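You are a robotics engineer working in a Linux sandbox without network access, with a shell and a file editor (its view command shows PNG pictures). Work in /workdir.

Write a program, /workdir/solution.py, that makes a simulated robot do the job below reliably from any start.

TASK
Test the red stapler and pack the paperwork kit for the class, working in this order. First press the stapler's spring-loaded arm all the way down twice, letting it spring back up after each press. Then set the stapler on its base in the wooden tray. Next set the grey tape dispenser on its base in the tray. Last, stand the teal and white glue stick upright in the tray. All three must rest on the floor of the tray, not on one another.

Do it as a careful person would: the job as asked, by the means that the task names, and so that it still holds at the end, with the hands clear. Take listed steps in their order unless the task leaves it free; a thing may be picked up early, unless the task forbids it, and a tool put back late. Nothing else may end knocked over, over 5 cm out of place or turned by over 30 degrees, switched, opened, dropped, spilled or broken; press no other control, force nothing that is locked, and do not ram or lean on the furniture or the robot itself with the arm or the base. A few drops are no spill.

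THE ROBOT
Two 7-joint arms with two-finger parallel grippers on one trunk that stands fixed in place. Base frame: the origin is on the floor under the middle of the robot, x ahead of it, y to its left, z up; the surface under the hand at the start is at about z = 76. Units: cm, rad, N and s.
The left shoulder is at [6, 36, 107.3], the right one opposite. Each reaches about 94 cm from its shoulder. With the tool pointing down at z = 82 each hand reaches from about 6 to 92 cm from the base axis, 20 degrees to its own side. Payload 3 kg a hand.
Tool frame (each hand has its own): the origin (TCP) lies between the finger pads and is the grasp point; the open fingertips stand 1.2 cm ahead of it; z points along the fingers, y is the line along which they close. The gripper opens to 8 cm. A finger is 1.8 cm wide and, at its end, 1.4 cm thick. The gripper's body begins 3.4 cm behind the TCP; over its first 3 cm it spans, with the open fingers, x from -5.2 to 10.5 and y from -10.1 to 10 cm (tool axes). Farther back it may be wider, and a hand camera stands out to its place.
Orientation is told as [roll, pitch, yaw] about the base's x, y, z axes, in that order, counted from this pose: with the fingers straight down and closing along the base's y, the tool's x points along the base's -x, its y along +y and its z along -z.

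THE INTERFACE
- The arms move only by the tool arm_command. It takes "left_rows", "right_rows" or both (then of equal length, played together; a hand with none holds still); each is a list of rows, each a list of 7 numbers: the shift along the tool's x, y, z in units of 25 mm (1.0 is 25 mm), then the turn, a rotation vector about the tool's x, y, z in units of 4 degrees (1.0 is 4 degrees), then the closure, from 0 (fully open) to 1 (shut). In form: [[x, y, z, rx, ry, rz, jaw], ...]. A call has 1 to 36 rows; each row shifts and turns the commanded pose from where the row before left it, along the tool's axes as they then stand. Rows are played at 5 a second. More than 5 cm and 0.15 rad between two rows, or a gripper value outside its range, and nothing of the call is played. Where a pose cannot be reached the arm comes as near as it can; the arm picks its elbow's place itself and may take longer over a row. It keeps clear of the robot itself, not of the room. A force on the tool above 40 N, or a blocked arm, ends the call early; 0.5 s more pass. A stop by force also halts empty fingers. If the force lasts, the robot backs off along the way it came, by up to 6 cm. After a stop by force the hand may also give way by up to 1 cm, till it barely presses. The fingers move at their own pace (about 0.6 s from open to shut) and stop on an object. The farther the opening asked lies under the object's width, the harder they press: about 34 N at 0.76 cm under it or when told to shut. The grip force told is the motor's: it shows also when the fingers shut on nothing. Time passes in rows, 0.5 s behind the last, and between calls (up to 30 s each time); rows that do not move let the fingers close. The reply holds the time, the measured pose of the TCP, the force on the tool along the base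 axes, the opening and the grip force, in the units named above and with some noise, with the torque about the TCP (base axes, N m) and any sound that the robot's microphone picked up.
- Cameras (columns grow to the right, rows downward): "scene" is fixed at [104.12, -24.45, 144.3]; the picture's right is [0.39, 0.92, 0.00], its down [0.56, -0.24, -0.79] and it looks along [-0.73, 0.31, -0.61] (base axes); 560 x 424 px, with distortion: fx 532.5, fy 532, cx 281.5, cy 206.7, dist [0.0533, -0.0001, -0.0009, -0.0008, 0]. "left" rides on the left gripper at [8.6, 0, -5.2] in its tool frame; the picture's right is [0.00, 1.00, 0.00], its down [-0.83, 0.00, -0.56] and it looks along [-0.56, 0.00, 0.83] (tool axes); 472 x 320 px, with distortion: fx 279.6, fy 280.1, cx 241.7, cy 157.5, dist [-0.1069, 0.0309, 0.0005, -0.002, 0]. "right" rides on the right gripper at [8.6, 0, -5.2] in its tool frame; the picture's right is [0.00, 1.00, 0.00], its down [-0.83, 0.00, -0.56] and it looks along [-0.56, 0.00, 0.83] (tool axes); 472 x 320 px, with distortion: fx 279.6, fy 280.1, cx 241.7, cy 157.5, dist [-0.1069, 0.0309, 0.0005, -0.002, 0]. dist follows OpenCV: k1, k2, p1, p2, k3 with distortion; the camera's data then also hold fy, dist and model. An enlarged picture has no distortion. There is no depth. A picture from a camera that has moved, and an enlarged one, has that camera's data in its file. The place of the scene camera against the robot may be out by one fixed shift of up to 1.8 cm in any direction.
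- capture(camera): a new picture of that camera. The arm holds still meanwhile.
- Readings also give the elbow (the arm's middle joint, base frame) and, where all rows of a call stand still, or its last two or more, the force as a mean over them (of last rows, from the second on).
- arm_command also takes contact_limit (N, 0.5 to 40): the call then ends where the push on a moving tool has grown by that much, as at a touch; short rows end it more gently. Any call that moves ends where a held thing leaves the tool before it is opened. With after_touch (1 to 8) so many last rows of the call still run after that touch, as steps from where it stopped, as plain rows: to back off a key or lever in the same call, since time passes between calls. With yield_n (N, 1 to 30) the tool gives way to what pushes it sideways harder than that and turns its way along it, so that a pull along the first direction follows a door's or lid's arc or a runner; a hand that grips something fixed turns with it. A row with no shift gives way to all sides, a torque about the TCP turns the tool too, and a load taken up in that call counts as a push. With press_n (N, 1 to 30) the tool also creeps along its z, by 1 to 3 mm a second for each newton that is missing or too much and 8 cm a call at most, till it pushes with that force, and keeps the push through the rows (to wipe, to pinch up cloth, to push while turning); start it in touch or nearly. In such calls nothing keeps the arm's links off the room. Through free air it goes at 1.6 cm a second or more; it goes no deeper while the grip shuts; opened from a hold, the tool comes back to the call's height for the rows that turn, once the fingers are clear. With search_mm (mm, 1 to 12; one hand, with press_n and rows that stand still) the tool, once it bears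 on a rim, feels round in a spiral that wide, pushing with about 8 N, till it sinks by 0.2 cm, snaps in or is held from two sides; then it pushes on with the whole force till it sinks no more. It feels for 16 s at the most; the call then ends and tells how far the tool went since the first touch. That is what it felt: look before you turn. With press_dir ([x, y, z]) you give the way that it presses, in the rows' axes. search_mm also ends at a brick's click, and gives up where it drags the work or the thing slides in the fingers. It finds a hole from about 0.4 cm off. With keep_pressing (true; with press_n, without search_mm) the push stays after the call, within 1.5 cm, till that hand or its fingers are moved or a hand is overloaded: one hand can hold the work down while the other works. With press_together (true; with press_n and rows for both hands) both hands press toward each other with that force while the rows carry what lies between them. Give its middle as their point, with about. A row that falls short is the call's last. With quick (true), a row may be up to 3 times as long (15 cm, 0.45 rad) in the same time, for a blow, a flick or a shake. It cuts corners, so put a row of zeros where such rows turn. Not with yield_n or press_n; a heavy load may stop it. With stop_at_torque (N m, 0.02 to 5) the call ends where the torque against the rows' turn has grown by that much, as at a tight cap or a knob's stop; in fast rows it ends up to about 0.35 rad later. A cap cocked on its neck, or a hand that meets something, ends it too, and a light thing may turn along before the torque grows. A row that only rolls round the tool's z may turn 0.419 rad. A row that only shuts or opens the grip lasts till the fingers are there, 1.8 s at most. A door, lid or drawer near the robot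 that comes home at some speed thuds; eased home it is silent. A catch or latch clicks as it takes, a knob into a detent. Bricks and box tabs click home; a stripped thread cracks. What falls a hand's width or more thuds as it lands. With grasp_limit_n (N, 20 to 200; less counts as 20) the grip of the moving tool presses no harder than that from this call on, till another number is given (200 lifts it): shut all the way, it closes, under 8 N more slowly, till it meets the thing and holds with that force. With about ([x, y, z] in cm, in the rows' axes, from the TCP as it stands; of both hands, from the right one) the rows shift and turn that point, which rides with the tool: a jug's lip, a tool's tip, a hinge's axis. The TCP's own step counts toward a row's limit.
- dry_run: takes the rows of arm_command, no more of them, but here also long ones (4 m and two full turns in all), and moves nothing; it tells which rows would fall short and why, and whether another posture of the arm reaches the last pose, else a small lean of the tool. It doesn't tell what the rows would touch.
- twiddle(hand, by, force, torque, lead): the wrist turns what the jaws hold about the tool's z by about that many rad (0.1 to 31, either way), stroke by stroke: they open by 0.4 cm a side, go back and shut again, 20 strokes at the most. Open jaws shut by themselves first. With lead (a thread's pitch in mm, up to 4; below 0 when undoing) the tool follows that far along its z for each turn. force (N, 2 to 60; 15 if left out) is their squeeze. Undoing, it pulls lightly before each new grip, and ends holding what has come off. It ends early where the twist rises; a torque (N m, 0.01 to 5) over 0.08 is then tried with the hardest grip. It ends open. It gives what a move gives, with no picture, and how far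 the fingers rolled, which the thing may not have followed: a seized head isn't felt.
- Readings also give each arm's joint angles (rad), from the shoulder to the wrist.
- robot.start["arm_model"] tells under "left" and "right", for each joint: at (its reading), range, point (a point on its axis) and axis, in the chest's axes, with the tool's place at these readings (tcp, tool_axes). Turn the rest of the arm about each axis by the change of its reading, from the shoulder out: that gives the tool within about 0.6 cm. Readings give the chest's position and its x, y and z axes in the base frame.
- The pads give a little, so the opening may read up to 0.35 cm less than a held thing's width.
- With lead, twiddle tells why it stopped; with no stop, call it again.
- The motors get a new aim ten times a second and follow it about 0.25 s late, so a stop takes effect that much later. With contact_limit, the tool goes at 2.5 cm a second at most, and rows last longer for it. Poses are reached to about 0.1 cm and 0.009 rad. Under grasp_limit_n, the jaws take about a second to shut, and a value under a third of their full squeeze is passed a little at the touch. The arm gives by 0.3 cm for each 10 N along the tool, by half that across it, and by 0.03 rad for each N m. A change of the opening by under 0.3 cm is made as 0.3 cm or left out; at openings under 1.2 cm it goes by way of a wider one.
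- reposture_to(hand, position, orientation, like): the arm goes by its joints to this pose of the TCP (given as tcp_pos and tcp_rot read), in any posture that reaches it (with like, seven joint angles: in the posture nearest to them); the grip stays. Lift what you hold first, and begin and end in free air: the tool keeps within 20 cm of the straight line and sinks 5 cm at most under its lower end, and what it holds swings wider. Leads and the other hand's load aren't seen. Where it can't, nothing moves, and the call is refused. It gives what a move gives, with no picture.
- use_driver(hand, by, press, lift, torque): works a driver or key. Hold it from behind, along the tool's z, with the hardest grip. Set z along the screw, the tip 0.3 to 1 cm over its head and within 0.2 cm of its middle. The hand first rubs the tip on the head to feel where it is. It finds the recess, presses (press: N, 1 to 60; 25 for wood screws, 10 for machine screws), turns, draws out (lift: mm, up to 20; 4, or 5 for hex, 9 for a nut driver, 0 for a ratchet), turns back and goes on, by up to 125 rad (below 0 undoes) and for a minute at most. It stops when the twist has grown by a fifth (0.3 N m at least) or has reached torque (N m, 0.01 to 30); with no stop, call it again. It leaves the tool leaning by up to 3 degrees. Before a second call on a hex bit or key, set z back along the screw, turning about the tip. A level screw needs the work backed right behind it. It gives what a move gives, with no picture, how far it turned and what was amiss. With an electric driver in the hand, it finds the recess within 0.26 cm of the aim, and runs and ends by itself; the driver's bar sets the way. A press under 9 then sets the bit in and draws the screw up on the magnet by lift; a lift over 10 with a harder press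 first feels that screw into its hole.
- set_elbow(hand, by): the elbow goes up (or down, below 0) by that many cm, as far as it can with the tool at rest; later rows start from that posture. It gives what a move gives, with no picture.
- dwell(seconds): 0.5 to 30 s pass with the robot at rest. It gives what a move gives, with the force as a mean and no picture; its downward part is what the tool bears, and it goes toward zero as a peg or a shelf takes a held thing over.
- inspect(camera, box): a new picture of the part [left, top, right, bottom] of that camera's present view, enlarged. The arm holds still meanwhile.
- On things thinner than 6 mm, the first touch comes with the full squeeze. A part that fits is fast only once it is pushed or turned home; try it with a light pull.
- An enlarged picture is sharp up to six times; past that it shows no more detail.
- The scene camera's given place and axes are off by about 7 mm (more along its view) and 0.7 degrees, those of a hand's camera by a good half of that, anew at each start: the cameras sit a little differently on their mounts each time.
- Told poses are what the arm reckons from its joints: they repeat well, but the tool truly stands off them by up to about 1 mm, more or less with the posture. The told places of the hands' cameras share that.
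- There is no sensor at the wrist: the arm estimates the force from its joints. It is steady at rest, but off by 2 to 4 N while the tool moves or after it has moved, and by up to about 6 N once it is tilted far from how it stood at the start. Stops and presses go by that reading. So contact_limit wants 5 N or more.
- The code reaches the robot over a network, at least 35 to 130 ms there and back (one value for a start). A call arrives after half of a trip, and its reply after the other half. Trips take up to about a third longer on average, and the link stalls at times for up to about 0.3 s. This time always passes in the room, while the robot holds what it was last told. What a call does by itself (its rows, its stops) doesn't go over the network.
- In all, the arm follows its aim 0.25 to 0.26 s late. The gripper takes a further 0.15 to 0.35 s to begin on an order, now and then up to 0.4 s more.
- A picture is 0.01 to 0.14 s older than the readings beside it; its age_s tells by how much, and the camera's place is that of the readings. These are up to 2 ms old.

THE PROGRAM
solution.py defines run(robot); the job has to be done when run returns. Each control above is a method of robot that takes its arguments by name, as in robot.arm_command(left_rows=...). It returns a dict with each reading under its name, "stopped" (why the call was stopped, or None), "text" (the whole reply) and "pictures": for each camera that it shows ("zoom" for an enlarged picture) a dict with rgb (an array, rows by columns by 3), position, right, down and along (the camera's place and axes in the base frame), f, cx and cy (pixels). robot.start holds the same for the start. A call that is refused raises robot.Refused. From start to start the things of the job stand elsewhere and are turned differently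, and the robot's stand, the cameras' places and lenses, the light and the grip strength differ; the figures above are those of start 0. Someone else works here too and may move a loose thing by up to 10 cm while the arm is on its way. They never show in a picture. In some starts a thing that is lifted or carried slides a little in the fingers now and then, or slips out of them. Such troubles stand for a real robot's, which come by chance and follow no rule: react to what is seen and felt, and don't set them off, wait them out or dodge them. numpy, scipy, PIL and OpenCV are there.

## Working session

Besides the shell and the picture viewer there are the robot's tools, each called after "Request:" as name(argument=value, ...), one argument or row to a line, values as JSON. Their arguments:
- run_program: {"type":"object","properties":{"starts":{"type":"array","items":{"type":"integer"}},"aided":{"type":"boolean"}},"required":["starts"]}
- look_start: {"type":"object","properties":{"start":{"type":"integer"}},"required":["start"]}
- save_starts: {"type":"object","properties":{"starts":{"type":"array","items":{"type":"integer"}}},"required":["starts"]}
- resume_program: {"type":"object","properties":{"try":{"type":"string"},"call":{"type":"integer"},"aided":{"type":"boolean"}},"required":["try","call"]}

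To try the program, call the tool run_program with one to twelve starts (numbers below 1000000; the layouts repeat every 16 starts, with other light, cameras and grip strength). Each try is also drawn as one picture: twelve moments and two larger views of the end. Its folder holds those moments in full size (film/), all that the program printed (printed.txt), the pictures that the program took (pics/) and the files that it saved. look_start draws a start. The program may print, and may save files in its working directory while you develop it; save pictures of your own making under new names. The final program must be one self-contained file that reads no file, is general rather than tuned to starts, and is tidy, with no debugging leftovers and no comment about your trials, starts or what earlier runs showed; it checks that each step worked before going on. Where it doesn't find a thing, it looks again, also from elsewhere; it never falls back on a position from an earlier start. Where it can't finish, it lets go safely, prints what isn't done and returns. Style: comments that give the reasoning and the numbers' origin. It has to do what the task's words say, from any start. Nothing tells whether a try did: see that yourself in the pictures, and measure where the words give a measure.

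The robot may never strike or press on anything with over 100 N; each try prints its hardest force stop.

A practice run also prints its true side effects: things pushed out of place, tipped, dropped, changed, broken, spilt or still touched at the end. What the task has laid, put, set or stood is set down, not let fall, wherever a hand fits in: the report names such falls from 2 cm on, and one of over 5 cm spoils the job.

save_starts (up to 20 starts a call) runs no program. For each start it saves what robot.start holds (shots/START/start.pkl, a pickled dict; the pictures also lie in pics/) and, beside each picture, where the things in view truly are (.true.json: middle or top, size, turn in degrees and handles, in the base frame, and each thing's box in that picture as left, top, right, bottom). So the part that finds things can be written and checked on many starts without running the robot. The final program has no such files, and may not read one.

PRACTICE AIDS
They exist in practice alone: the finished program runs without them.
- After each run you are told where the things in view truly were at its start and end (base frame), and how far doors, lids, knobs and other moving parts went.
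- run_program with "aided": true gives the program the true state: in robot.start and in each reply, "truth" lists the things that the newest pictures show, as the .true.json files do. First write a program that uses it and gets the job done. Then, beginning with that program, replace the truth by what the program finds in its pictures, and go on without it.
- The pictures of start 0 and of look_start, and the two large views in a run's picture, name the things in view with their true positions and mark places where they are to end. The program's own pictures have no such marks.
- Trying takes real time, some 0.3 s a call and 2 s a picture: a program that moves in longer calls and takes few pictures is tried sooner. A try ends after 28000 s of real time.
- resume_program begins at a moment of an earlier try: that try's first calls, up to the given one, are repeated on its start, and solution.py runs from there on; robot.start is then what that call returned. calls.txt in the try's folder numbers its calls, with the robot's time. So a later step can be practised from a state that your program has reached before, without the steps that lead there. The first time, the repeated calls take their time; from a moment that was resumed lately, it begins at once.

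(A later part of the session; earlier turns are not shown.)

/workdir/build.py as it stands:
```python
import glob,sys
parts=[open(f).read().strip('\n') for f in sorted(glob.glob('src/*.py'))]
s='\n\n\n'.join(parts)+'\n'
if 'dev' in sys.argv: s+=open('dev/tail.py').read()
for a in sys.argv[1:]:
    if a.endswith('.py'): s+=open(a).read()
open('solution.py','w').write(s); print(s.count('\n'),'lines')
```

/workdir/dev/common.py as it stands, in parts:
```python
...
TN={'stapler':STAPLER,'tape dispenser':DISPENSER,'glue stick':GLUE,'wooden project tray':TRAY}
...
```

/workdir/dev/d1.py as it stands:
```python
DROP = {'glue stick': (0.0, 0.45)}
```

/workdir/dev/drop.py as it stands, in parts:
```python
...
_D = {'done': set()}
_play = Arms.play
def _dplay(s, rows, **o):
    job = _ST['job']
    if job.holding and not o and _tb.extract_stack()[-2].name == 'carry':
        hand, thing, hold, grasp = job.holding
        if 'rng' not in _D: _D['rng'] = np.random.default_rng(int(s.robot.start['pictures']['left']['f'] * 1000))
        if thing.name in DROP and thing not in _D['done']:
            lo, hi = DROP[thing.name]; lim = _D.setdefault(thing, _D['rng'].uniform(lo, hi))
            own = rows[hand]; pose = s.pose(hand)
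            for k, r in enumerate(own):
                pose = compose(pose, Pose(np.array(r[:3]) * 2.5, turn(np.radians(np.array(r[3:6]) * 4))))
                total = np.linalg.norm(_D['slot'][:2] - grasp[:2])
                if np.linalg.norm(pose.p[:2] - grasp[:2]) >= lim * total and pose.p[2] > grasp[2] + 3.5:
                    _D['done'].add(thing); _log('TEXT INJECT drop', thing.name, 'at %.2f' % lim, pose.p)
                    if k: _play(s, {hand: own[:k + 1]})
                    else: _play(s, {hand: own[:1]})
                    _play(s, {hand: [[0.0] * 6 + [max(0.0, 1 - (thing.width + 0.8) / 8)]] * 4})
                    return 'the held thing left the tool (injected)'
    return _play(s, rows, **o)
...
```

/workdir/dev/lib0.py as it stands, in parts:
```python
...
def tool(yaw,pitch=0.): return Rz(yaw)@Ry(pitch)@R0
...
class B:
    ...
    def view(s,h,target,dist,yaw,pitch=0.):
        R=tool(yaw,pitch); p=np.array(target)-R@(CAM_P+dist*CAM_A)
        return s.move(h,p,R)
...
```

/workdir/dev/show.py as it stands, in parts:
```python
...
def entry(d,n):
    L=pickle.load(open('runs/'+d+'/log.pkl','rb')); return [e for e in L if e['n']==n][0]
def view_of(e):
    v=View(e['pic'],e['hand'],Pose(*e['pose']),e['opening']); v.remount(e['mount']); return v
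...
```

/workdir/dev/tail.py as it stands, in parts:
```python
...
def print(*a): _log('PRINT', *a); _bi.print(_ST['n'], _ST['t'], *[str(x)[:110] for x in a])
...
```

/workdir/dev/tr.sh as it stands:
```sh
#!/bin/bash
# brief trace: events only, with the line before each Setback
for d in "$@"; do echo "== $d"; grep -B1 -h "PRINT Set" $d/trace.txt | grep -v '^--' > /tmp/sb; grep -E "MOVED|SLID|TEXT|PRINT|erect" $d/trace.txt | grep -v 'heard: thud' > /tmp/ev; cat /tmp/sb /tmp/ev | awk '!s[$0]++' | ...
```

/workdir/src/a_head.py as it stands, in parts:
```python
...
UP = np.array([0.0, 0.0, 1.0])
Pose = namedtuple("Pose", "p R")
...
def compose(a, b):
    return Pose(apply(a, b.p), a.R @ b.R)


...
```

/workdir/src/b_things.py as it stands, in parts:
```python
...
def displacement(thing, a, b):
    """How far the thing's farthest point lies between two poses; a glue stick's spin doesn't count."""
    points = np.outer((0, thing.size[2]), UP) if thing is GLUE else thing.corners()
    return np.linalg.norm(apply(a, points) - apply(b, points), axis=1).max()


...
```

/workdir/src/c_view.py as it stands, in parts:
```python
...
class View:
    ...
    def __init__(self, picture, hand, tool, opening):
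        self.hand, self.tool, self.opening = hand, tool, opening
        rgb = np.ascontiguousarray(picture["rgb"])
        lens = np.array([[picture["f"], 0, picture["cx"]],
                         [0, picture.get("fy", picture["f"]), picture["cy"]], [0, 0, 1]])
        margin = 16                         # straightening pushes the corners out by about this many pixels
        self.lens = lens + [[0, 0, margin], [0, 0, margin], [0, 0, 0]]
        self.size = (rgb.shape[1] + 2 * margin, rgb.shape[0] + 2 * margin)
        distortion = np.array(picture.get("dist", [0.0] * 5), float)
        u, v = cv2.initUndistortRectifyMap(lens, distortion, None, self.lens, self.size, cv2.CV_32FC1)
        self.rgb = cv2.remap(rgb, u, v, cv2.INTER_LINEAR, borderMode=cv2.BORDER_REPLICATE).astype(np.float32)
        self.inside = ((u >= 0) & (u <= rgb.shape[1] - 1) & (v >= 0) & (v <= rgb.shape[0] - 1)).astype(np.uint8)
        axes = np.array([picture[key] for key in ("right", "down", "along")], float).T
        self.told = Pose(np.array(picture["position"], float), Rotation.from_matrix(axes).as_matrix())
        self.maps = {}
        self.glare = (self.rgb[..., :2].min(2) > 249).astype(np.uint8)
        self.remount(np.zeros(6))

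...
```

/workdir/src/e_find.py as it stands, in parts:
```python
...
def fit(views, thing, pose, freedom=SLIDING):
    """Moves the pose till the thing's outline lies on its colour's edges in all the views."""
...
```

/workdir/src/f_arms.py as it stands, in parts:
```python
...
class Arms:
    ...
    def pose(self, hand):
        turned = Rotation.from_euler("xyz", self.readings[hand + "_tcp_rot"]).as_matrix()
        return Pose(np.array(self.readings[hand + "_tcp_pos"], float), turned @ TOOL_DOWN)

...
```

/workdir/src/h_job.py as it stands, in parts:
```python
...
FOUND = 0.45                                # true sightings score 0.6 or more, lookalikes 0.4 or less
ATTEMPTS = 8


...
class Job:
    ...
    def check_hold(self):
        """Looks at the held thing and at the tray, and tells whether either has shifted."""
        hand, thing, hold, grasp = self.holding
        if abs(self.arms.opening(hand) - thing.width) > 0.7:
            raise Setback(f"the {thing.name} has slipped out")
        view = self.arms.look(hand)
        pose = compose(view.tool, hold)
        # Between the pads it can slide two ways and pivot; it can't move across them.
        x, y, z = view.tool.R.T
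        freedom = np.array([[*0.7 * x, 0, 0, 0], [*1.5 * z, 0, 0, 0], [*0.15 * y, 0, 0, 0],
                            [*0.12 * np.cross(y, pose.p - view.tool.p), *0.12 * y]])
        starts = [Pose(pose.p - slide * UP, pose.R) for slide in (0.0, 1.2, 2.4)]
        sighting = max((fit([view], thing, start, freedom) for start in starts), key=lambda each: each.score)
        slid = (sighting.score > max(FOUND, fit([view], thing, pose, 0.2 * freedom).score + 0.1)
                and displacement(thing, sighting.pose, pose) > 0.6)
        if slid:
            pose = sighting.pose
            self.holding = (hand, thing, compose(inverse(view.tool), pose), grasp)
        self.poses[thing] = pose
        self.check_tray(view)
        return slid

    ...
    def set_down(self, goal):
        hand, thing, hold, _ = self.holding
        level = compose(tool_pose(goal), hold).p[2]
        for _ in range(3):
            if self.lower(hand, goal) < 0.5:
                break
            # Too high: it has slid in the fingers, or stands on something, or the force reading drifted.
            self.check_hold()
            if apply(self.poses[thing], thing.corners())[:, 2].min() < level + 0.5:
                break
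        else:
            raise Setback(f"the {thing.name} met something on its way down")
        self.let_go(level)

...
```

```bash
cd /workdir && dev/tr.sh runs/010_* | grep -v Done; grep -h "locate glue" runs/010_*/trace.txt | cut -c1-130
```

```text
== runs/010_start12
56 71.2 MOVED tape dispenser [57.4, -31.8, 79.6] 179.0 -> [54.6, -22.2, 79.6] 179.0 tilt 0
57 71.2   fit confirm tape dispenser -0.03 (1.00) shift 1.17 err [  2.63 -10.49   0.  ] -3
57 71.2 PRINT Setback: the tape dispenser is not where it was
92 109.2 SEEN-SLIDE [ 0.27 -0.01  0.71] [-0.    0.86 -0.  ] err [ 0.1   0.01 -0.69] 0
118 143.1 TEXT INJECT drop glue stick at 0.39 [62.33 12.87 88.51]
120 147.5 SLID glue stick [0.14 0.17 7.74] tilt 0 [76.0, 85.7] 3.2
120 147.5 PRINT Setback: the held thing left the tool (injected)
== runs/010_start13
65 84.3 SEEN-SLIDE [-0.37 -0.02 -0.6 ] [-0.    1.07  0.  ] err [0.44 0.01 0.58] -0
67 85.4 SEEN-SLIDE [-0.14 -0.03 -0.67] [-0.    0.21 -0.  ] err [ 0.58 -0.06  1.29] -0
69 86.5 SEEN-SLIDE [-0.04 -0.01 -0.92] [0.   0.57 0.  ] err [ 0.68 -0.04  2.18] -0
73 91.0 SEEN-SLIDE [0.47 0.01 2.34] [ 0.   -3.34 -0.  ] err [ 0.07 -0.11 -0.14] -1
97 122.1 TEXT INJECT drop glue stick at 0.39 [67.2   2.07 88.6 ]
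99 125.1 SLID glue stick [ 3.78 -0.    6.79] tilt 0 [76.0, 85.7] 3.22
99 125.1 PRINT Setback: the held thing left the tool (injected)
== runs/010_start15
57 75.5 MOVED tape dispenser [51.2, -29.8, 79.6] 59.0 -> [54.9, -36.1, 79.6] 63.0 tilt 0
58 75.5   fit confirm tape dispenser 0.00 (0.94) shift 0.00 err [-3.67  6.25  0.  ] -4
58 75.5 PRINT Setback: the tape dispenser is not where it was
115 146.7 TEXT INJECT drop glue stick at 0.39 [ 60.31 -13.49  88.68]
117 150.1 SLID glue stick [0.12 0.03 7.92] tilt 0 [76.0, 85.7] 3.18
117 150.1 PRINT Setback: the held thing left the tool (injected)
== runs/010_start7
89 114.0 TEXT INJECT drop glue stick at 0.39 [ 55.62 -13.19  88.64]
91 116.8 SLID glue stick [ 0.26 -0.06  7.93] tilt 0 [76.0, 85.7] 3.22
91 116.8 PRINT Setback: the held thing left the tool (injected)
9 9.1   locate glue stick 0.65 (3.99) [70.68 13.08 76.  ] tilt 0 up [0. 0. 1.] err [-0.02  0.08  0.05] 0
132 159.6   locate glue stick 0.88 (3.00) [62.35 13.02 76.  ] tilt 0 up [0. 0. 1.] err [-0.15  0.02  0.05] 0
172 204.2   locate glue stick 0.87 (3.00) [49.81 12.49 76.6 ] tilt 0 up [0. 0. 1.] err [-0.19 -0.11  0.05] 0
9 10.0   locate glue stick 0.86 (3.04) [81.35 -1.98 76.  ] tilt 0 up [0. 0. 1.] err [0.05 0.22 0.05] 0
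112 140.1   locate glue stick 0.94 (3.00) [67.08  2.04 76.  ] tilt 0 up [0. 0. 1.] err [-0.02 -0.06  0.05] 0
154 187.9   locate glue stick 0.81 (3.00) [44.49 12.81 76.6 ] tilt 0 up [0. 0. 1.] err [-0.21 -0.09  0.05] 0
9 10.2   locate glue stick 0.89 (3.57) [ 65.1  -19.49  76.  ] tilt 0 up [0. 0. 1.] err [-0.1   0.01  0.05] 0
129 161.9   locate glue stick 0.93 (3.00) [ 60.36 -13.55  76.  ] tilt 0 up [0. 0. 1.] err [0.06 0.05 0.05] 0
170 217.3   locate glue stick 0.96 (3.00) [54.99 -5.01 76.6 ] tilt 0 up [0. 0. 1.] err [-0.01 -0.11  0.05] 0
9 9.0   locate glue stick 0.88 (3.57) [ 61.56 -21.08  76.  ] tilt 0 up [0. 0. 1.] err [-0.14 -0.08  0.05] 0
103 127.6   locate glue stick 0.93 (3.00) [ 55.52 -13.35  76.  ] tilt 0 up [0. 0. 1.] err [-0.08  0.05  0.05] 0
146 185.2   locate glue stick 0.88 (3.00) [47.6  -3.56 76.6 ] tilt 0 up [0. 0. 1.] err [-0.2  -0.16  0.05] 0
```

```bash
cd /workdir && python3 dev/show.py 010_start13:63:tape 010_start13:65:tape 010_start13:67:tape 010_start13:69:tape 010_start12:92:tape 009_start16:101:tape
```

```text
(no output)
```

View /workdir/pics/m.png

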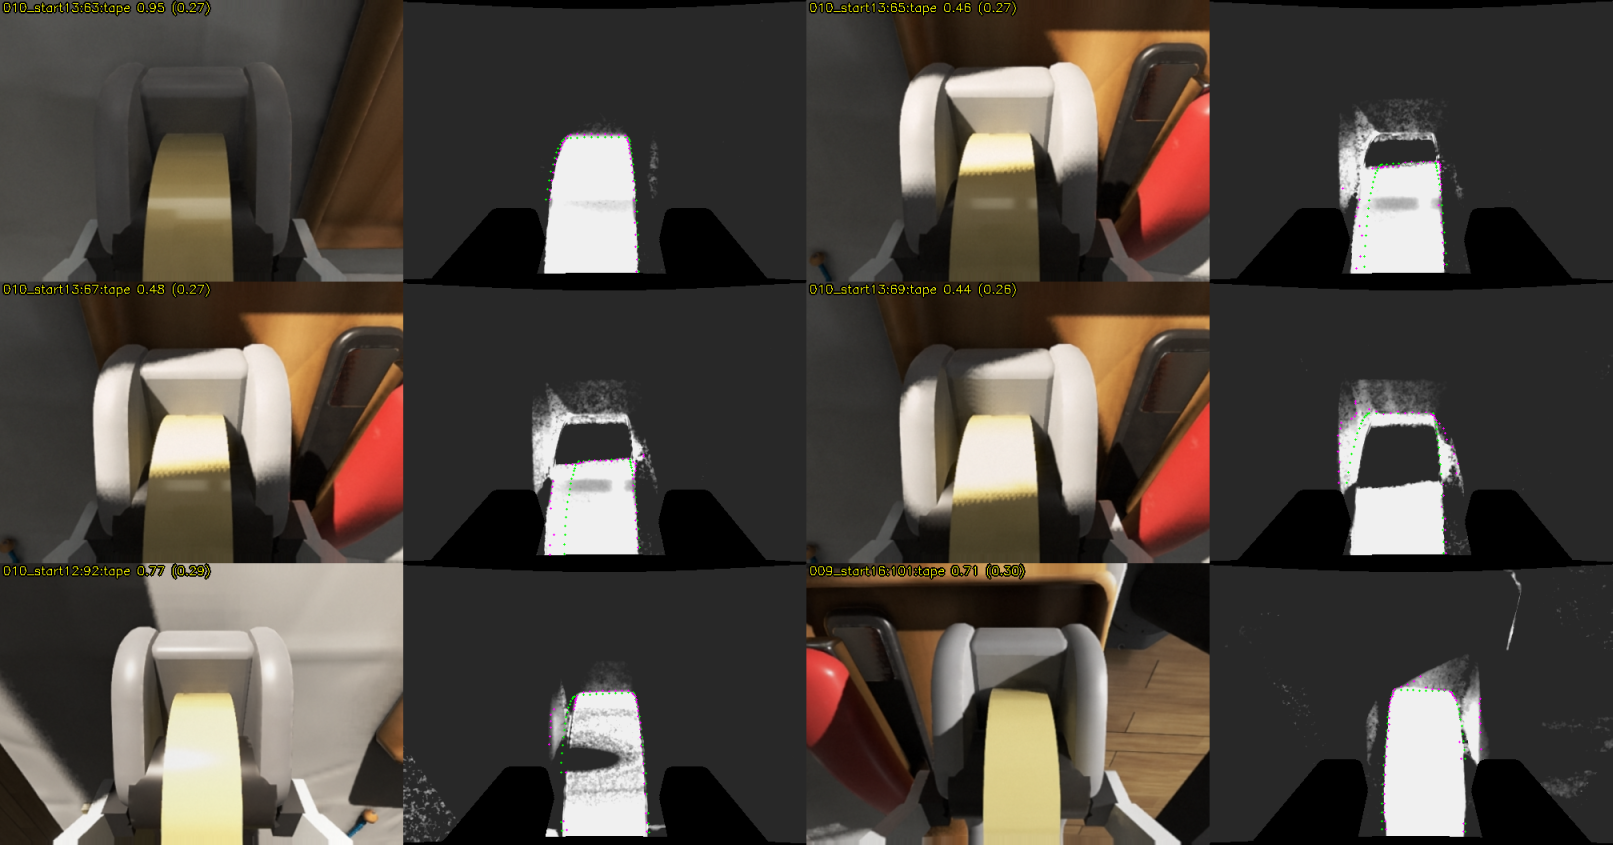

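```bash
cd /workdir && cat > dev/t15.py <<'E'
from show import *
import glob
for d in sorted(glob.glob('runs/00[89]_*')+glob.glob('runs/010*')):
    L=pickle.load(open(d+'/log.pkl','rb')); o=[]
    for h in('left','right'):
        P=np.array([cv2.blur(e['pic']['rgb'],(5,5)).reshape(-1,3).max(0) for e in L if e['hand']==h]); o.append('%s med %s max %s'%(h[0],np.median(P,0).astype(int),P.max(0)))
    print(d[5:],*o)
e=entry('010_start13',69); v=view_of(e); print(v.rgb[180:290:8,245].astype(int).tolist(), v.rgb.reshape(-1,3).max(0))
E
python3 dev/t15.py; grep -h "SLID\|HELD" runs/00[789]*/trace.txt | grep -v SEEN | awk '{print $4}' | sort | uniq -c; grep -h "SLID \|HELD" runs/00[789]*/trace.txt runs/010*/trace.txt | grep -v "tilt [01] " | cut -c1-120
```

```text
008_start1 l med [255 255 254] max [255 255 255] r med [245 243 245] max [254 255 255]
008_start2 l med [255 255 255] max [255 255 255] r med [255 255 248] max [255 255 255]
008_start3 l med [255 255 255] max [255 255 255] r med [255 255 255] max [255 255 255]
008_start4 l med [255 255 255] max [255 255 255] r med [255 254 252] max [255 255 255]
008_start5 l med [255 245 239] max [255 255 255] r med [255 255 255] max [255 255 255]
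008_start8 l med [224 208 198] max [255 255 255] r med [245 226 207] max [255 255 254]
009_start10 l med [236 229 219] max [255 255 249] r med [248 251 254] max [255 255 255]
009_start11 l med [239 245 248] max [255 255 255] r med [246 244 242] max [255 255 255]
009_start12 l med [255 255 255] max [255 255 255] r med [255 255 255] max [255 255 255]
009_start13 l med [255 251 249] max [255 255 255] r med [236 223 218] max [255 255 254]
009_start14 l med [255 234 200] max [255 255 255] r med [246 224 172] max [255 255 251]
009_start15 l med [229 232 237] max [255 255 254] r med [247 244 233] max [255 255 255]
009_start16 l med [255 255 255] max [255 255 255] r med [242 239 239] max [255 255 255]
009_start20 l med [244 246 250] max [255 255 255] r med [255 255 255] max [255 255 255]
009_start21 l med [255 255 254] max [255 255 255] r med [255 255 255] max [255 255 255]
009_start6 l med [219 211 204] max [255 250 244] r med [255 248 246] max [255 255 255]
009_start7 l med [248 240 239] max [255 255 255] r med [255 255 255] max [255 255 255]
009_start9 l med [232 217 187] max [255 255 255] r med [237 222 177] max [255 255 241]
010_start12 l med [255 255 255] max [255 255 255] r med [255 255 254] max [255 255 255]
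010_start13 l med [255 249 248] max [255 255 255] r med [250 237 230] max [255 255 255]
010_start15 l med [228 234 238] max [255 255 255] r med [244 237 229] max [255 255 255]
010_start7 l med [249 242 239] max [255 255 255] r med [255 255 255] max [255 255 255]
[[243, 233, 205], [243, 233, 217], [242, 235, 225], [243, 236, 227], [242, 233, 226], [242, 234, 227], [242, 234, 227], [243, 235, 228], [243, 235, 227], [241, 232, 209], [237, 223, 165], [181, 158, 93], [92, 80, 53], [87, 74, 46]] [247. 239. 233.]
     19 glue
     27 stapler
     21 tape
39 49.2 HELD stapler [-0.13  0.09  2.29] tilt 2 [80.3, 83.6] 3.56
39 49.2 HELD stapler [-0.    0.09  2.53] tilt 2 [80.3, 83.7] 3.56
39 48.5 HELD stapler [0.05 0.09 2.38] tilt 2 [80.3, 83.6] 3.54
62 78.4 HELD tape dispenser [-1.38  0.12  0.49] tilt 2 [80.4, 87.8] 5.83
```

```bash
cd /workdir && python3 - <<'E'
p='src/c_view.py'; s=open(p).read()
s=s.replace('''        self.glare = (self.rgb[..., :2].min(2) > 249).astype(np.uint8)
''','''        white = np.maximum(cv2.blur(self.rgb, (5, 5)).max(axis=(0, 1)), 215)    # it drifts with the exposure
        self.glare = (self.rgb > 0.96 * white)[..., :2].all(2).astype(np.uint8)
''')
open(p,'w').write(s)
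E
cat > dev/t16.py <<'E'
from show import *
import glob
R={}
for d in sorted(glob.glob('runs/009_*')+glob.glob('runs/01*')):
    L=pickle.load(open(d+'/log.pkl','rb')); first=None
    for e in L:
        if 'hold' not in e: first=None; continue
        n,h=e['hold']; first=first or h; th=TN[n]; view=view_of(e); pose=compose(view.tool,Pose(*first)); x,y,z=view.tool.R.T
        F=np.array([[*0.7*x,0,0,0],[*1.5*z,0,0,0],[*0.15*y,0,0,0],[*0.12*np.cross(y,pose.p-view.tool.p),*0.12*y]])
        for sl in (0,1.2):      # 1.2: as if it had slid by that much
            p=Pose(pose.p+sl*UP,pose.R)
            new=max((fit([view],th,Pose(p.p-s*UP,p.R),F) for s in(0,1.2,2.4)),key=lambda s:s.score); old=fit([view],th,p,.2*F); dsp=displacement(th,new.pose,p)
            R.setdefault((n,sl),[]).append([new.score,old.score,new.score-old.score,dsp])
            if sl==0 and dsp>.6 and new.score>old.score+.1: print(d[5:],e['n'],n,'new %.2f old %.2f d %.2f'%(new.score,old.score,dsp))
for k in R: print(k,len(R[k]),*np.percentile(R[k],[0,10,50,90,100],axis=0).T)
E
python3 dev/t16.py; python3 dev/t13.py
```

```text
009_start16 101 tape dispenser new 0.72 old 0.50 d 0.65
009_start16 105 tape dispenser new 0.73 old 0.52 d 0.65
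009_start16 123 glue stick new 0.96 old -0.61 d 2.68
009_start16 125 glue stick new 0.94 old -0.59 d 2.68
009_start16 127 glue stick new 0.97 old -0.64 d 2.64
009_start16 129 glue stick new 0.79 old -0.57 d 2.77
010_start12 92 tape dispenser new 0.84 old 0.52 d 0.87
010_start12 94 tape dispenser new 0.80 old 0.39 d 0.82
010_start12 96 tape dispenser new 0.77 old 0.45 d 0.66
010_start13 69 tape dispenser new 0.99 old 0.88 d 0.63
010_start13 71 tape dispenser new 0.53 old 0.34 d 0.83
('stapler', 0) 59 [0.9  0.93 0.97 0.98 0.98] [0.8  0.84 0.94 0.97 0.98] [0.   0.01 0.02 0.1  0.15] [0.11 0.12 0.23 0.39 0.77]
('stapler', 1.2) 59 [0.91 0.93 0.97 0.98 0.98] [0.52 0.55 0.63 0.72 0.83] [0.15 0.26 0.32 0.39 0.45] [0.97 1.04 1.16 1.51 1.55]
('tape dispenser', 0) 77 [0.   0.71 0.97 0.99 0.99] [0.   0.5  0.9  0.97 0.98] [-0.02  0.01  0.03  0.31  0.44] [0.12 0.21 0.44 0.68 0.92]
('tape dispenser', 1.2) 77 [0.   0.71 0.97 0.99 0.99] [-0.1   0.    0.33  0.63  0.67] [0.   0.33 0.52 0.81 0.99] [0.27 1.35 1.55 1.71 1.84]
('glue stick', 0) 57 [0.35 0.81 0.99 1.   1.  ] [-0.64  0.58  0.99  1.    1.  ] [-0.    0.    0.01  0.06  1.62] [0.01 0.03 0.12 0.54 4.39]
('glue stick', 1.2) 57 [0.32 0.81 0.99 1.   1.  ] [-0.9  -0.68 -0.34  0.    0.  ] [0.76 0.99 1.25 1.67 1.9 ] [0.89 1.04 1.23 1.55 3.88]
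glue stick           n 99 score min 0.70 p10 0.83 med 0.95 | err p90 [0.16 0.14 0.  ] max [0.29 0.33 0.  ]
glue stick part      n  5 score min 0.92 p10 0.93 med 0.97 | err p90 [0.18 0.16 0.  ] max [0.23 0.18 0.  ]
stapler              n176 score min 0.81 p10 0.92 med 0.96 | err p90 [0.2  0.19 0.72] max [1.13 0.89 3.45]
stapler part         n 59 score min 0.81 p10 0.89 med 0.96 | err p90 [0.52 0.18 1.08] max [0.71 0.24 3.83]
tape dispenser       n 82 score min 0.49 p10 0.72 med 0.87 | err p90 [0.37 0.1  0.82] max [0.52 0.19 1.19]
tape dispenser part  n 26 score min 0.00 p10 0.62 med 0.94 | err p90 [0.34 0.21 3.05] max [0.46 0.45 3.58]
tray                 n 29 score min 0.69 p10 0.86 med 0.93 | err p90 [0.2  0.12 0.74] max [0.29 0.16 1.04]
tray part            n162 score min 0.40 p10 0.84 med 0.97 | err p90 [0.26 0.25 0.87] max [0.76 0.68 4.97]
008_start3:97:tape 0.49(0.71)  008_start5:135:tape 0.00(0.00)  009_start12:46:wood 0.42(0.14)  009_start12:57:tape 0.52(1.00)  010_start12:46:wood 0.40(0.13)
```

```bash
cd /workdir && python3 - <<'E'
p='src/h_job.py'; s=open(p).read()
s=s.replace('''        slid = (sighting.score > max(FOUND, fit([view], thing, pose, 0.2 * freedom).score + 0.1)
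                and displacement(thing, sighting.pose, pose) > 0.6)
''','''        # One close view tells the depth poorly, so only a clear slide counts; the way has room for less.
        slid = (sighting.score > max(0.7, fit([view], thing, pose, 0.2 * freedom).score + 0.15)
                and displacement(thing, sighting.pose, pose) > SLIDE)
''').replace('''ATTEMPTS = 8
''','''SLIDE = 1.0                                 # a thing may slide this far in the fingers unseen
ATTEMPTS = 8
''').replace('''.min() < level + 0.5:''','''.min() < level + SLIDE:''')
open(p,'w').write(s)
p='dev/drop.py'; s=open(p).read()
s=s.replace("int(s.robot.start['pictures']['left']['f'] * 1000)","int(s.robot.start['pictures']['left']['rgb'].astype(int).sum())")
a=s.index("                    if k: _play"); b=s.index("                    return 'the held")
s=s[:a]+'''                    c = max(0.0, 1 - (thing.width + 0.8) / 8); d = (_D['slot'] - pose.p) * [1, 1, 0]; d = d / np.linalg.norm(d) * 2 @ pose.R / 2.5
                    _play(s, {hand: own[:k] + [r[:6] + [c] for r in (own[k:k + 3] + [d.tolist() + [0, 0, 0]] * 3)[:3]]})
'''+s[b:]
s=s.replace("lim * total and","max(0, total - lim) and").replace("'at %.2f' % lim","'%.1f cm before' % lim")
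open(p,'w').write(s)
E
echo "DROP = {'stapler': (8, 17), 'tape dispenser': (8, 17), 'glue stick': (12, 22)}" > dev/d1.py
python3 build.py dev dev/drop.py dev/d1.py && python3 -c "import ast;ast.parse(open('solution.py').read())"
```

```text
1342 lines
```

Request:
run_program(
  starts=[7,9,12,13,15,6],
  aided=true,
)

```text
start 7: the program ran to its end; ended at 344 s after 277 calls; force stops 0; side effects: none; picture: runs/011_start7/film.png
truly, at the start (base frame, cm): stapler arm middle [53.5, 29.8, 80.1], turned to -0.0 degrees (shut 0.0, open 9.0); stapler middle [53.4, 29.9, 77.6], turned -62.0 degrees; tray top [53.7, 4.0, 76.6], turned 25.0 degrees; tape dispenser middle [44.9, -43.6, 79.7], turned -124.0 degrees; glue stick middle [61.7, -21.0, 80.8], turned 76.0 degrees; braided zip pull middle [72.4, -20.1, 76.4], turned 8.0 degrees; braided zip pull middle [72.4, -14.9, 76.4], turned -6.0 degrees; wooden project tray middle [53.7, 4.0, 77.4], turned 25.0 degrees; bead jar lid middle [69.0, 50.0, 84.4], turned -90.0 degrees; flip lid middle [81.8, -14.9, 80.9], turned to -0.0 degrees (shut 0.0, open 140.0); receipt pad middle [74.0, -40.0, 76.4], turned -90.0 degrees; flip lid middle [83.2, -14.8, 80.9], turned to -0.0 degrees (shut 0.0, open 140.0); pale pink bead box middle [81.8, -15.0, 78.4], turned -85.0 degrees; bead jar middle [69.0, 50.0, 80.4], turned -90.0 degrees; flip lid middle [84.5, -14.6, 80.9], turned to -0.0 degrees (shut 0.0, open 140.0); silver bead box middle [83.2, -15.0, 78.4], turned -87.0 degrees
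truly, at the end (base frame, cm): stapler arm middle [54.2, 9.2, 80.7], turned to -0.0 degrees (shut 0.0, open 9.0); stapler middle [54.4, 9.3, 78.2], turned -154.0 degrees; tray top [53.7, 3.9, 76.6], turned 25.0 degrees; tape dispenser middle [57.5, 1.5, 80.2], turned -155.0 degrees; glue stick middle [48.1, -3.4, 81.4], turned 72.0 degrees; bead jar lid middle [69.0, 50.0, 84.4], turned -90.0 degrees; bead jar lid middle [69.0, 59.0, 84.4], turned -90.0 degrees; bead jar middle [69.0, 50.0, 80.4], turned -90.0 degrees; bead jar middle [69.0, 59.0, 80.4], turned -90.0 degrees; receipt pad middle [74.0, -40.0, 76.4], turned -90.0 degrees
truly, parts that move: stapler arm turns from 0 (shut) to 9 (open) degrees: -0 at the start, -0 to 9 on the way, -0 at the end; flip lid turns from 0 (shut) to 140 (open) degrees: -0 at the start, -0 to -0 on the way, -0 at the end; flip lid turns from 0 (shut) to 140 (open) degrees: -0 at the start, -0 to -0 on the way, -0 at the end; flip lid turns from 0 (shut) to 140 (open) degrees: -0 at the start, -0 to -0 on the way, -0 at the end; flip lid turns from 0 (shut) to 140 (open) degrees: -0 at the start, -0 to -0 on the way, -0 at the end; flip lid turns from 0 (shut) to 140 (open) degrees: -0 at the start, -0 to -0 on the way, -0 at the end
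43 54.2 Setback: the held thing left the tool (injected)
91 109.2 Setback: the tape dispenser is not where it was
129 156.3 Setback: the held thing left the tool (injected)
185 224.4 Setback: the held thing left the tool (injected)
219 264.5 Setback: stopped in row 6 (right hand): the held thing left the tool; the commanded pose is now the measured o
277 343.7 Done: the stapler is tested and the kit is packed.

start 9: the program ran to its end; ended at 376 s after 310 calls; force stops 0; side effects: none; picture: runs/011_start9/film.png
truly, at the start (base frame, cm): stapler arm middle [54.6, 26.8, 80.1], turned to -0.0 degrees (shut 0.0, open 9.0); stapler middle [54.5, 26.9, 77.6], turned -66.0 degrees; tray top [59.6, 3.1, 76.6], turned -93.0 degrees; tape dispenser middle [55.2, -35.4, 79.6], turned -140.0 degrees; glue stick middle [69.0, 18.8, 80.8], turned 103.0 degrees; bead jar middle [74.0, 55.0, 80.4], turned -90.0 degrees; wooden project tray middle [59.6, 3.1, 77.4], turned -93.0 degrees; braided zip pull middle [77.4, -15.1, 76.4], turned 8.0 degrees; braided zip pull middle [77.4, -9.9, 76.4], turned -6.0 degrees; bead jar lid middle [74.0, 64.0, 84.4], turned -90.0 degrees
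truly, at the end (base frame, cm): stapler arm middle [55.0, 0.4, 80.7], turned to -0.0 degrees (shut 0.0, open 9.0); stapler middle [55.0, 0.6, 78.2], turned -93.0 degrees; tray top [59.6, 3.1, 76.6], turned -93.0 degrees; tape dispenser middle [63.6, 0.2, 80.2], turned -94.0 degrees; glue stick middle [56.2, 11.3, 81.4], turned 93.0 degrees
truly, parts that move: stapler arm turns from 0 (shut) to 9 (open) degrees: -0 at the start, -0 to 9 on the way, -0 at the end; flip lid turns from 0 (shut) to 140 (open) degrees: -0 at the start, -0 to -0 on the way, -0 at the end; flip lid turns from 0 (shut) to 140 (open) degrees: -0 at the start, -0 to -0 on the way, -0 at the end; flip lid turns from 0 (shut) to 140 (open) degrees: -0 at the start, -0 to -0 on the way, -0 at the end; flip lid turns from 0 (shut) to 140 (open) degrees: -0 at the start, -0 to -0 on the way, -0 at the end; flip lid turns from 0 (shut) to 140 (open) degrees: -0 at the start, -0 to -0 on the way, -0 at the end; purple lighter key slides from 0 (shut) to 5 (open) mm: -0 at the start, -0 to -0 on the way, -0 at the end
43 54.4 Setback: the held thing left the tool (injected)
102 125.0 Setback: the held thing left the tool (injected)
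153 183.9 Setback: the tape dispenser is not where it was
194 233.6 Setback: the tape dispenser is not where it was
257 315.8 Setback: the held thing left the tool (injected)
310 376.1 Done: the stapler is tested and the kit is packed.

start 12: the program crashed; ended at 307 s after 304 calls; force stops 0; side effects: stapler tipped; picture: runs/011_start12/film.png
truly, at the start (base frame, cm): stapler arm middle [55.4, 24.3, 80.1], turned to -0.0 degrees (shut 0.0, open 9.0); stapler middle [55.3, 24.3, 77.6], turned -6.0 degrees; tray top [50.9, 4.3, 76.6], turned -97.0 degrees; tape dispenser middle [57.4, -31.8, 79.6], turned 179.0 degrees; glue stick middle [70.7, 13.0, 80.8], turned 62.0 degrees; wooden project tray middle [50.9, 4.3, 77.4], turned -97.0 degrees; braided zip pull middle [72.4, -10.1, 76.4], turned 8.0 degrees; braided zip pull middle [72.4, -4.9, 76.4], turned -6.0 degrees; receipt pad middle [74.0, -30.0, 76.4], turned -90.0 degrees; flip lid middle [81.8, -4.9, 80.9], turned to -0.0 degrees (shut 0.0, open 140.0); flip lid middle [83.2, -4.8, 80.9], turned to -0.0 degrees (shut 0.0, open 140.0); flip lid middle [84.5, -4.6, 80.9], turned to -0.0 degrees (shut 0.0, open 140.0); pale pink bead box middle [81.8, -5.0, 78.4], turned -85.0 degrees; silver bead box middle [83.2, -5.0, 78.4], turned -87.0 degrees; flip lid middle [85.8, -4.7, 80.9], turned to -0.0 degrees (shut 0.0, open 140.0); peach bead box middle [84.5, -4.8, 78.4], turned -85.0 degrees
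truly, at the end (base frame, cm): stapler arm middle [46.8, 9.8, 79.9], turned to -0.0 degrees (shut 0.0, open 9.0); stapler middle [47.5, 12.3, 79.9], turned -19.0 degrees; tray top [50.9, 4.3, 76.6], turned -97.0 degrees; tape dispenser middle [57.4, -31.8, 79.6], turned 179.0 degrees; wooden project tray middle [50.9, 4.3, 77.4], turned -97.0 degrees; braided zip pull middle [72.4, -4.9, 76.4], turned -6.0 degrees; braided zip pull middle [72.4, -10.1, 76.4], turned 8.0 degrees; pale pink bead box middle [81.8, -5.0, 78.4], turned -85.0 degrees; silver bead box middle [83.2, -5.0, 78.4], turned -87.0 degrees; receipt pad middle [74.0, -30.0, 76.4], turned -90.0 degrees
truly, parts that move: stapler arm turns from 0 (shut) to 9 (open) degrees: -0 at the start, -0 to 9 on the way, -0 at the end; flip lid turns from 0 (shut) to 140 (open) degrees: -0 at the start, -0 to -0 on the way, -0 at the end; flip lid turns from 0 (shut) to 140 (open) degrees: -0 at the start, -0 to -0 on the way, -0 at the end; flip lid turns from 0 (shut) to 140 (open) degrees: -0 at the start, -0 to -0 on the way, -0 at the end; flip lid turns from 0 (shut) to 140 (open) degrees: -0 at the start, -0 to -0 on the way, -0 at the end; flip lid turns from 0 (shut) to 140 (open) degrees: -0 at the start, -0 to -0 on the way, -0 at the end
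16 20.7 Setback: the stapler is not where it was
70 80.1 Setback: the held thing left the tool (injected)
105 112.8 Setback: the stapler is not where it was
158 161.2 Setback: the stapler is not where it was
181 183.8 Setback: the stapler is not where it was
210 214.6 Setback: the fingers did not close on the stapler
255 259.1 Setback: the stapler is not where it was
298 301.2 Setback: the stapler is not where it was
301 304.4 Setback: the left hand fell short
Traceback (most recent call last):
  File "solution.py", line 1235, in run
    job.run()
    ~~~~~~~^^
  File "solution.py", line 1222, in run
    self.persist(thing, lambda: self.pack(thing))
    ~~~~~~~~~~~~^^^^^^^^^^^^^^^^^^^^^^^^^^^^^^^^^
  File "solution.py", line 1215, in persist
    raise Unfinished(f"the {thing.name} gave one setback after another")
<run_path>.Unfinished: the stapler gave one setback after another

During handling of the above exception, another exception occurred:

Traceback (most recent call last):
  File "solution.py", line 1313, in run
    try: _run(_Robot(robot))
         ~~~~^^^^^^^^^^^^^^^
  File "solution.py", line 1238, in run
    job.free_hands()
    ~~~~~~~~~~~~~~^^
  File "solution.py", line 1195, in free_hands
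    self.rise(hand)
    ~~~~~~~~~^^^^^^
  File "solution.py", line 881, in rise
    self.arms.move(hand, backed(here, (CRUISE - here[2]) / max(math.cos(here[4]), 0.7)))
    ~~~~~~~~~~~~~~^^^^^^^^^^^^^^^^^^^^^^^^^^^^^^^^^^^^^^^^^^^^^^^^^^^^^^^^^^^^^^^^^^^^^^
  File "solution.py", line 675, in move
    raise Setback(f"the {hand} hand fell short")
<run_path>.Setback: the left hand fell short

start 13: the program ran to its end; ended at 289 s after 235 calls; force stops 0; side effects: none; picture: runs/011_start13/film.png
truly, at the start (base frame, cm): stapler arm middle [55.0, 31.0, 80.1], turned to -0.0 degrees (shut 0.0, open 9.0); stapler middle [54.9, 31.0, 77.6], turned -13.0 degrees; tray top [53.2, 12.0, 76.6], turned 9.0 degrees; tape dispenser middle [60.7, -17.1, 79.6], turned -174.0 degrees; glue stick middle [81.3, -2.2, 80.8], turned -29.0 degrees; braided zip pull middle [77.4, -15.1, 76.4], turned 8.0 degrees; braided zip pull middle [77.4, -9.9, 76.4], turned -6.0 degrees; flip lid middle [86.8, -9.9, 80.9], turned to -0.0 degrees (shut 0.0, open 140.0); flip lid middle [88.2, -9.8, 80.9], turned to -0.0 degrees (shut 0.0, open 140.0); flip lid middle [89.5, -9.6, 80.9], turned to -0.0 degrees (shut 0.0, open 140.0); pale pink bead box middle [86.8, -10.0, 78.4], turned -85.0 degrees; flip lid middle [90.8, -9.7, 80.9], turned to -0.0 degrees (shut 0.0, open 140.0); silver bead box middle [88.2, -10.0, 78.4], turned -87.0 degrees; pale pink bead box middle [90.9, -9.8, 78.4], turned -86.0 degrees; receipt pad middle [79.0, -35.0, 76.4], turned -90.0 degrees; bead jar lid middle [74.0, 55.0, 84.4], turned -90.0 degrees
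truly, at the end (base frame, cm): stapler arm middle [55.4, 17.2, 80.7], turned to -0.0 degrees (shut 0.0, open 9.0); stapler middle [55.3, 17.2, 78.2], turned 9.0 degrees; tape dispenser middle [56.6, 8.6, 80.2], turned -172.0 degrees; glue stick middle [44.6, 12.8, 81.4], turned 30.0 degrees; bead jar lid middle [74.0, 55.0, 84.4], turned -90.0 degrees; bead jar middle [74.0, 55.0, 80.4], turned -90.0 degrees
truly, parts that move: stapler arm turns from 0 (shut) to 9 (open) degrees: -0 at the start, -0 to 9 on the way, -0 at the end; flip lid turns from 0 (shut) to 140 (open) degrees: -0 at the start, -0 to -0 on the way, -0 at the end; flip lid turns from 0 (shut) to 140 (open) degrees: -0 at the start, -0 to -0 on the way, -0 at the end; flip lid turns from 0 (shut) to 140 (open) degrees: -0 at the start, -0 to -0 on the way, -0 at the end; flip lid turns from 0 (shut) to 140 (open) degrees: -0 at the start, -0 to -0 on the way, -0 at the end; flip lid turns from 0 (shut) to 140 (open) degrees: -0 at the start, -0 to -0 on the way, -0 at the end
16 23.0 Setback: the stapler is not where it was
70 83.8 Setback: the held thing left the tool (injected)
125 152.9 Setback: the held thing left the tool (injected)
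181 223.5 Setback: the held thing left the tool (injected)
235 288.6 Done: the stapler is tested and the kit is packed.

start 15: the program ran to its end; ended at 303 s after 255 calls; force stops 0; side effects: none; picture: runs/011_start15/film.png
truly, at the start (base frame, cm): stapler arm middle [58.8, 25.9, 80.1], turned to -0.0 degrees (shut 0.0, open 9.0); stapler middle [58.7, 25.9, 77.6], turned 6.0 degrees; tray top [58.8, 2.5, 76.6], turned -105.0 degrees; tape dispenser middle [51.2, -29.8, 79.6], turned 59.0 degrees; glue stick middle [65.2, -19.5, 80.8], turned 11.0 degrees; braided zip pull middle [77.4, -20.1, 76.4], turned 8.0 degrees; braided zip pull middle [77.4, -14.9, 76.4], turned -6.0 degrees; receipt pad middle [79.0, -40.0, 76.4], turned -90.0 degrees; flip lid middle [86.8, -14.9, 80.9], turned to -0.0 degrees (shut 0.0, open 140.0); flip lid middle [88.2, -14.8, 80.9], turned to -0.0 degrees (shut 0.0, open 140.0); wooden project tray middle [58.8, 2.5, 77.4], turned -105.0 degrees; pale pink bead box middle [86.8, -15.0, 78.4], turned -85.0 degrees; bead jar lid middle [74.0, 50.0, 84.4], turned -90.0 degrees; flip lid middle [89.5, -14.6, 80.9], turned to -0.0 degrees (shut 0.0, open 140.0); silver bead box middle [88.2, -15.0, 78.4], turned -87.0 degrees; flip lid middle [90.8, -14.7, 80.9], turned to -0.0 degrees (shut 0.0, open 140.0)
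truly, at the end (base frame, cm): stapler arm middle [54.9, 6.0, 80.7], turned to -0.0 degrees (shut 0.0, open 9.0); stapler middle [55.0, 6.2, 78.2], turned -104.0 degrees; tray top [58.8, 2.5, 76.6], turned -105.0 degrees; tape dispenser middle [63.3, 4.0, 80.2], turned 76.0 degrees; glue stick middle [53.0, -4.5, 81.4], turned 5.0 degrees
truly, parts that move: stapler arm turns from 0 (shut) to 9 (open) degrees: -0 at the start, -0 to 9 on the way, -0 at the end; flip lid turns from 0 (shut) to 140 (open) degrees: -0 at the start, -0 to -0 on the way, -0 at the end; flip lid turns from 0 (shut) to 140 (open) degrees: -0 at the start, -0 to -0 on the way, -0 at the end; flip lid turns from 0 (shut) to 140 (open) degrees: -0 at the start, -0 to -0 on the way, -0 at the end; flip lid turns from 0 (shut) to 140 (open) degrees: -0 at the start, -0 to -0 on the way, -0 at the end; flip lid turns from 0 (shut) to 140 (open) degrees: -0 at the start, -0 to -0 on the way, -0 at the end
42 51.2 Setback: the held thing left the tool (injected)
101 119.9 Setback: the held thing left the tool (injected)
199 230.8 Setback: the held thing left the tool (injected)
255 302.7 Done: the stapler is tested and the kit is packed.

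start 6: the program ran to its end; ended at 262 s after 213 calls; force stops 0; side effects: none; picture: runs/011_start6/film.png
truly, at the start (base frame, cm): stapler arm middle [57.0, 32.3, 80.1], turned to -0.0 degrees (shut 0.0, open 9.0); stapler middle [56.9, 32.4, 77.6], turned -31.0 degrees; tray top [55.0, -1.9, 76.6], turned 154.0 degrees; tape dispenser middle [51.1, -32.4, 79.6], turned -163.0 degrees; glue stick middle [76.8, 3.1, 80.8], turned 106.0 degrees; braided zip pull middle [77.4, -15.1, 76.4], turned 8.0 degrees; braided zip pull middle [77.4, -9.9, 76.4], turned -6.0 degrees; wooden project tray middle [55.0, -1.9, 77.4], turned 154.0 degrees; flip lid middle [86.8, -9.9, 80.9], turned to -0.0 degrees (shut 0.0, open 140.0); flip lid middle [88.2, -9.8, 80.9], turned to -0.0 degrees (shut 0.0, open 140.0); pale pink bead box middle [86.8, -10.0, 78.4], turned -85.0 degrees; receipt pad middle [79.0, -35.0, 76.4], turned -90.0 degrees; flip lid middle [89.5, -9.6, 80.9], turned to -0.0 degrees (shut 0.0, open 140.0); silver bead box middle [88.2, -10.0, 78.4], turned -87.0 degrees; flip lid middle [90.8, -9.7, 80.9], turned to -0.0 degrees (shut 0.0, open 140.0); peach bead box middle [89.5, -9.8, 78.4], turned -85.0 degrees
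truly, at the end (base frame, cm): stapler arm middle [59.7, 1.3, 80.7], turned to -0.0 degrees (shut 0.0, open 9.0); stapler middle [59.5, 1.4, 78.2], turned -25.0 degrees; tray top [55.0, -1.9, 76.6], turned 154.0 degrees; tape dispenser middle [56.2, -6.6, 80.2], turned 154.0 degrees; glue stick middle [49.2, 5.2, 81.4], turned -162.0 degrees
truly, parts that move: stapler arm turns from 0 (shut) to 9 (open) degrees: -0 at the start, -0 to 9 on the way, -0 at the end; flip lid turns from 0 (shut) to 140 (open) degrees: -0 at the start, -0 to -0 on the way, -0 at the end; flip lid turns from 0 (shut) to 140 (open) degrees: -0 at the start, -0 to -0 on the way, -0 at the end; flip lid turns from 0 (shut) to 140 (open) degrees: -0 at the start, -0 to -0 on the way, -0 at the end; flip lid turns from 0 (shut) to 140 (open) degrees: -0 at the start, -0 to -0 on the way, -0 at the end; flip lid turns from 0 (shut) to 140 (open) degrees: -0 at the start, -0 to -0 on the way, -0 at the end
43 55.6 Setback: the held thing left the tool (injected)
102 124.0 Setback: the held thing left the tool (injected)
157 190.3 Setback: the held thing left the tool (injected)
213 262.3 Done: the stapler is tested and the kit is packed.
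```

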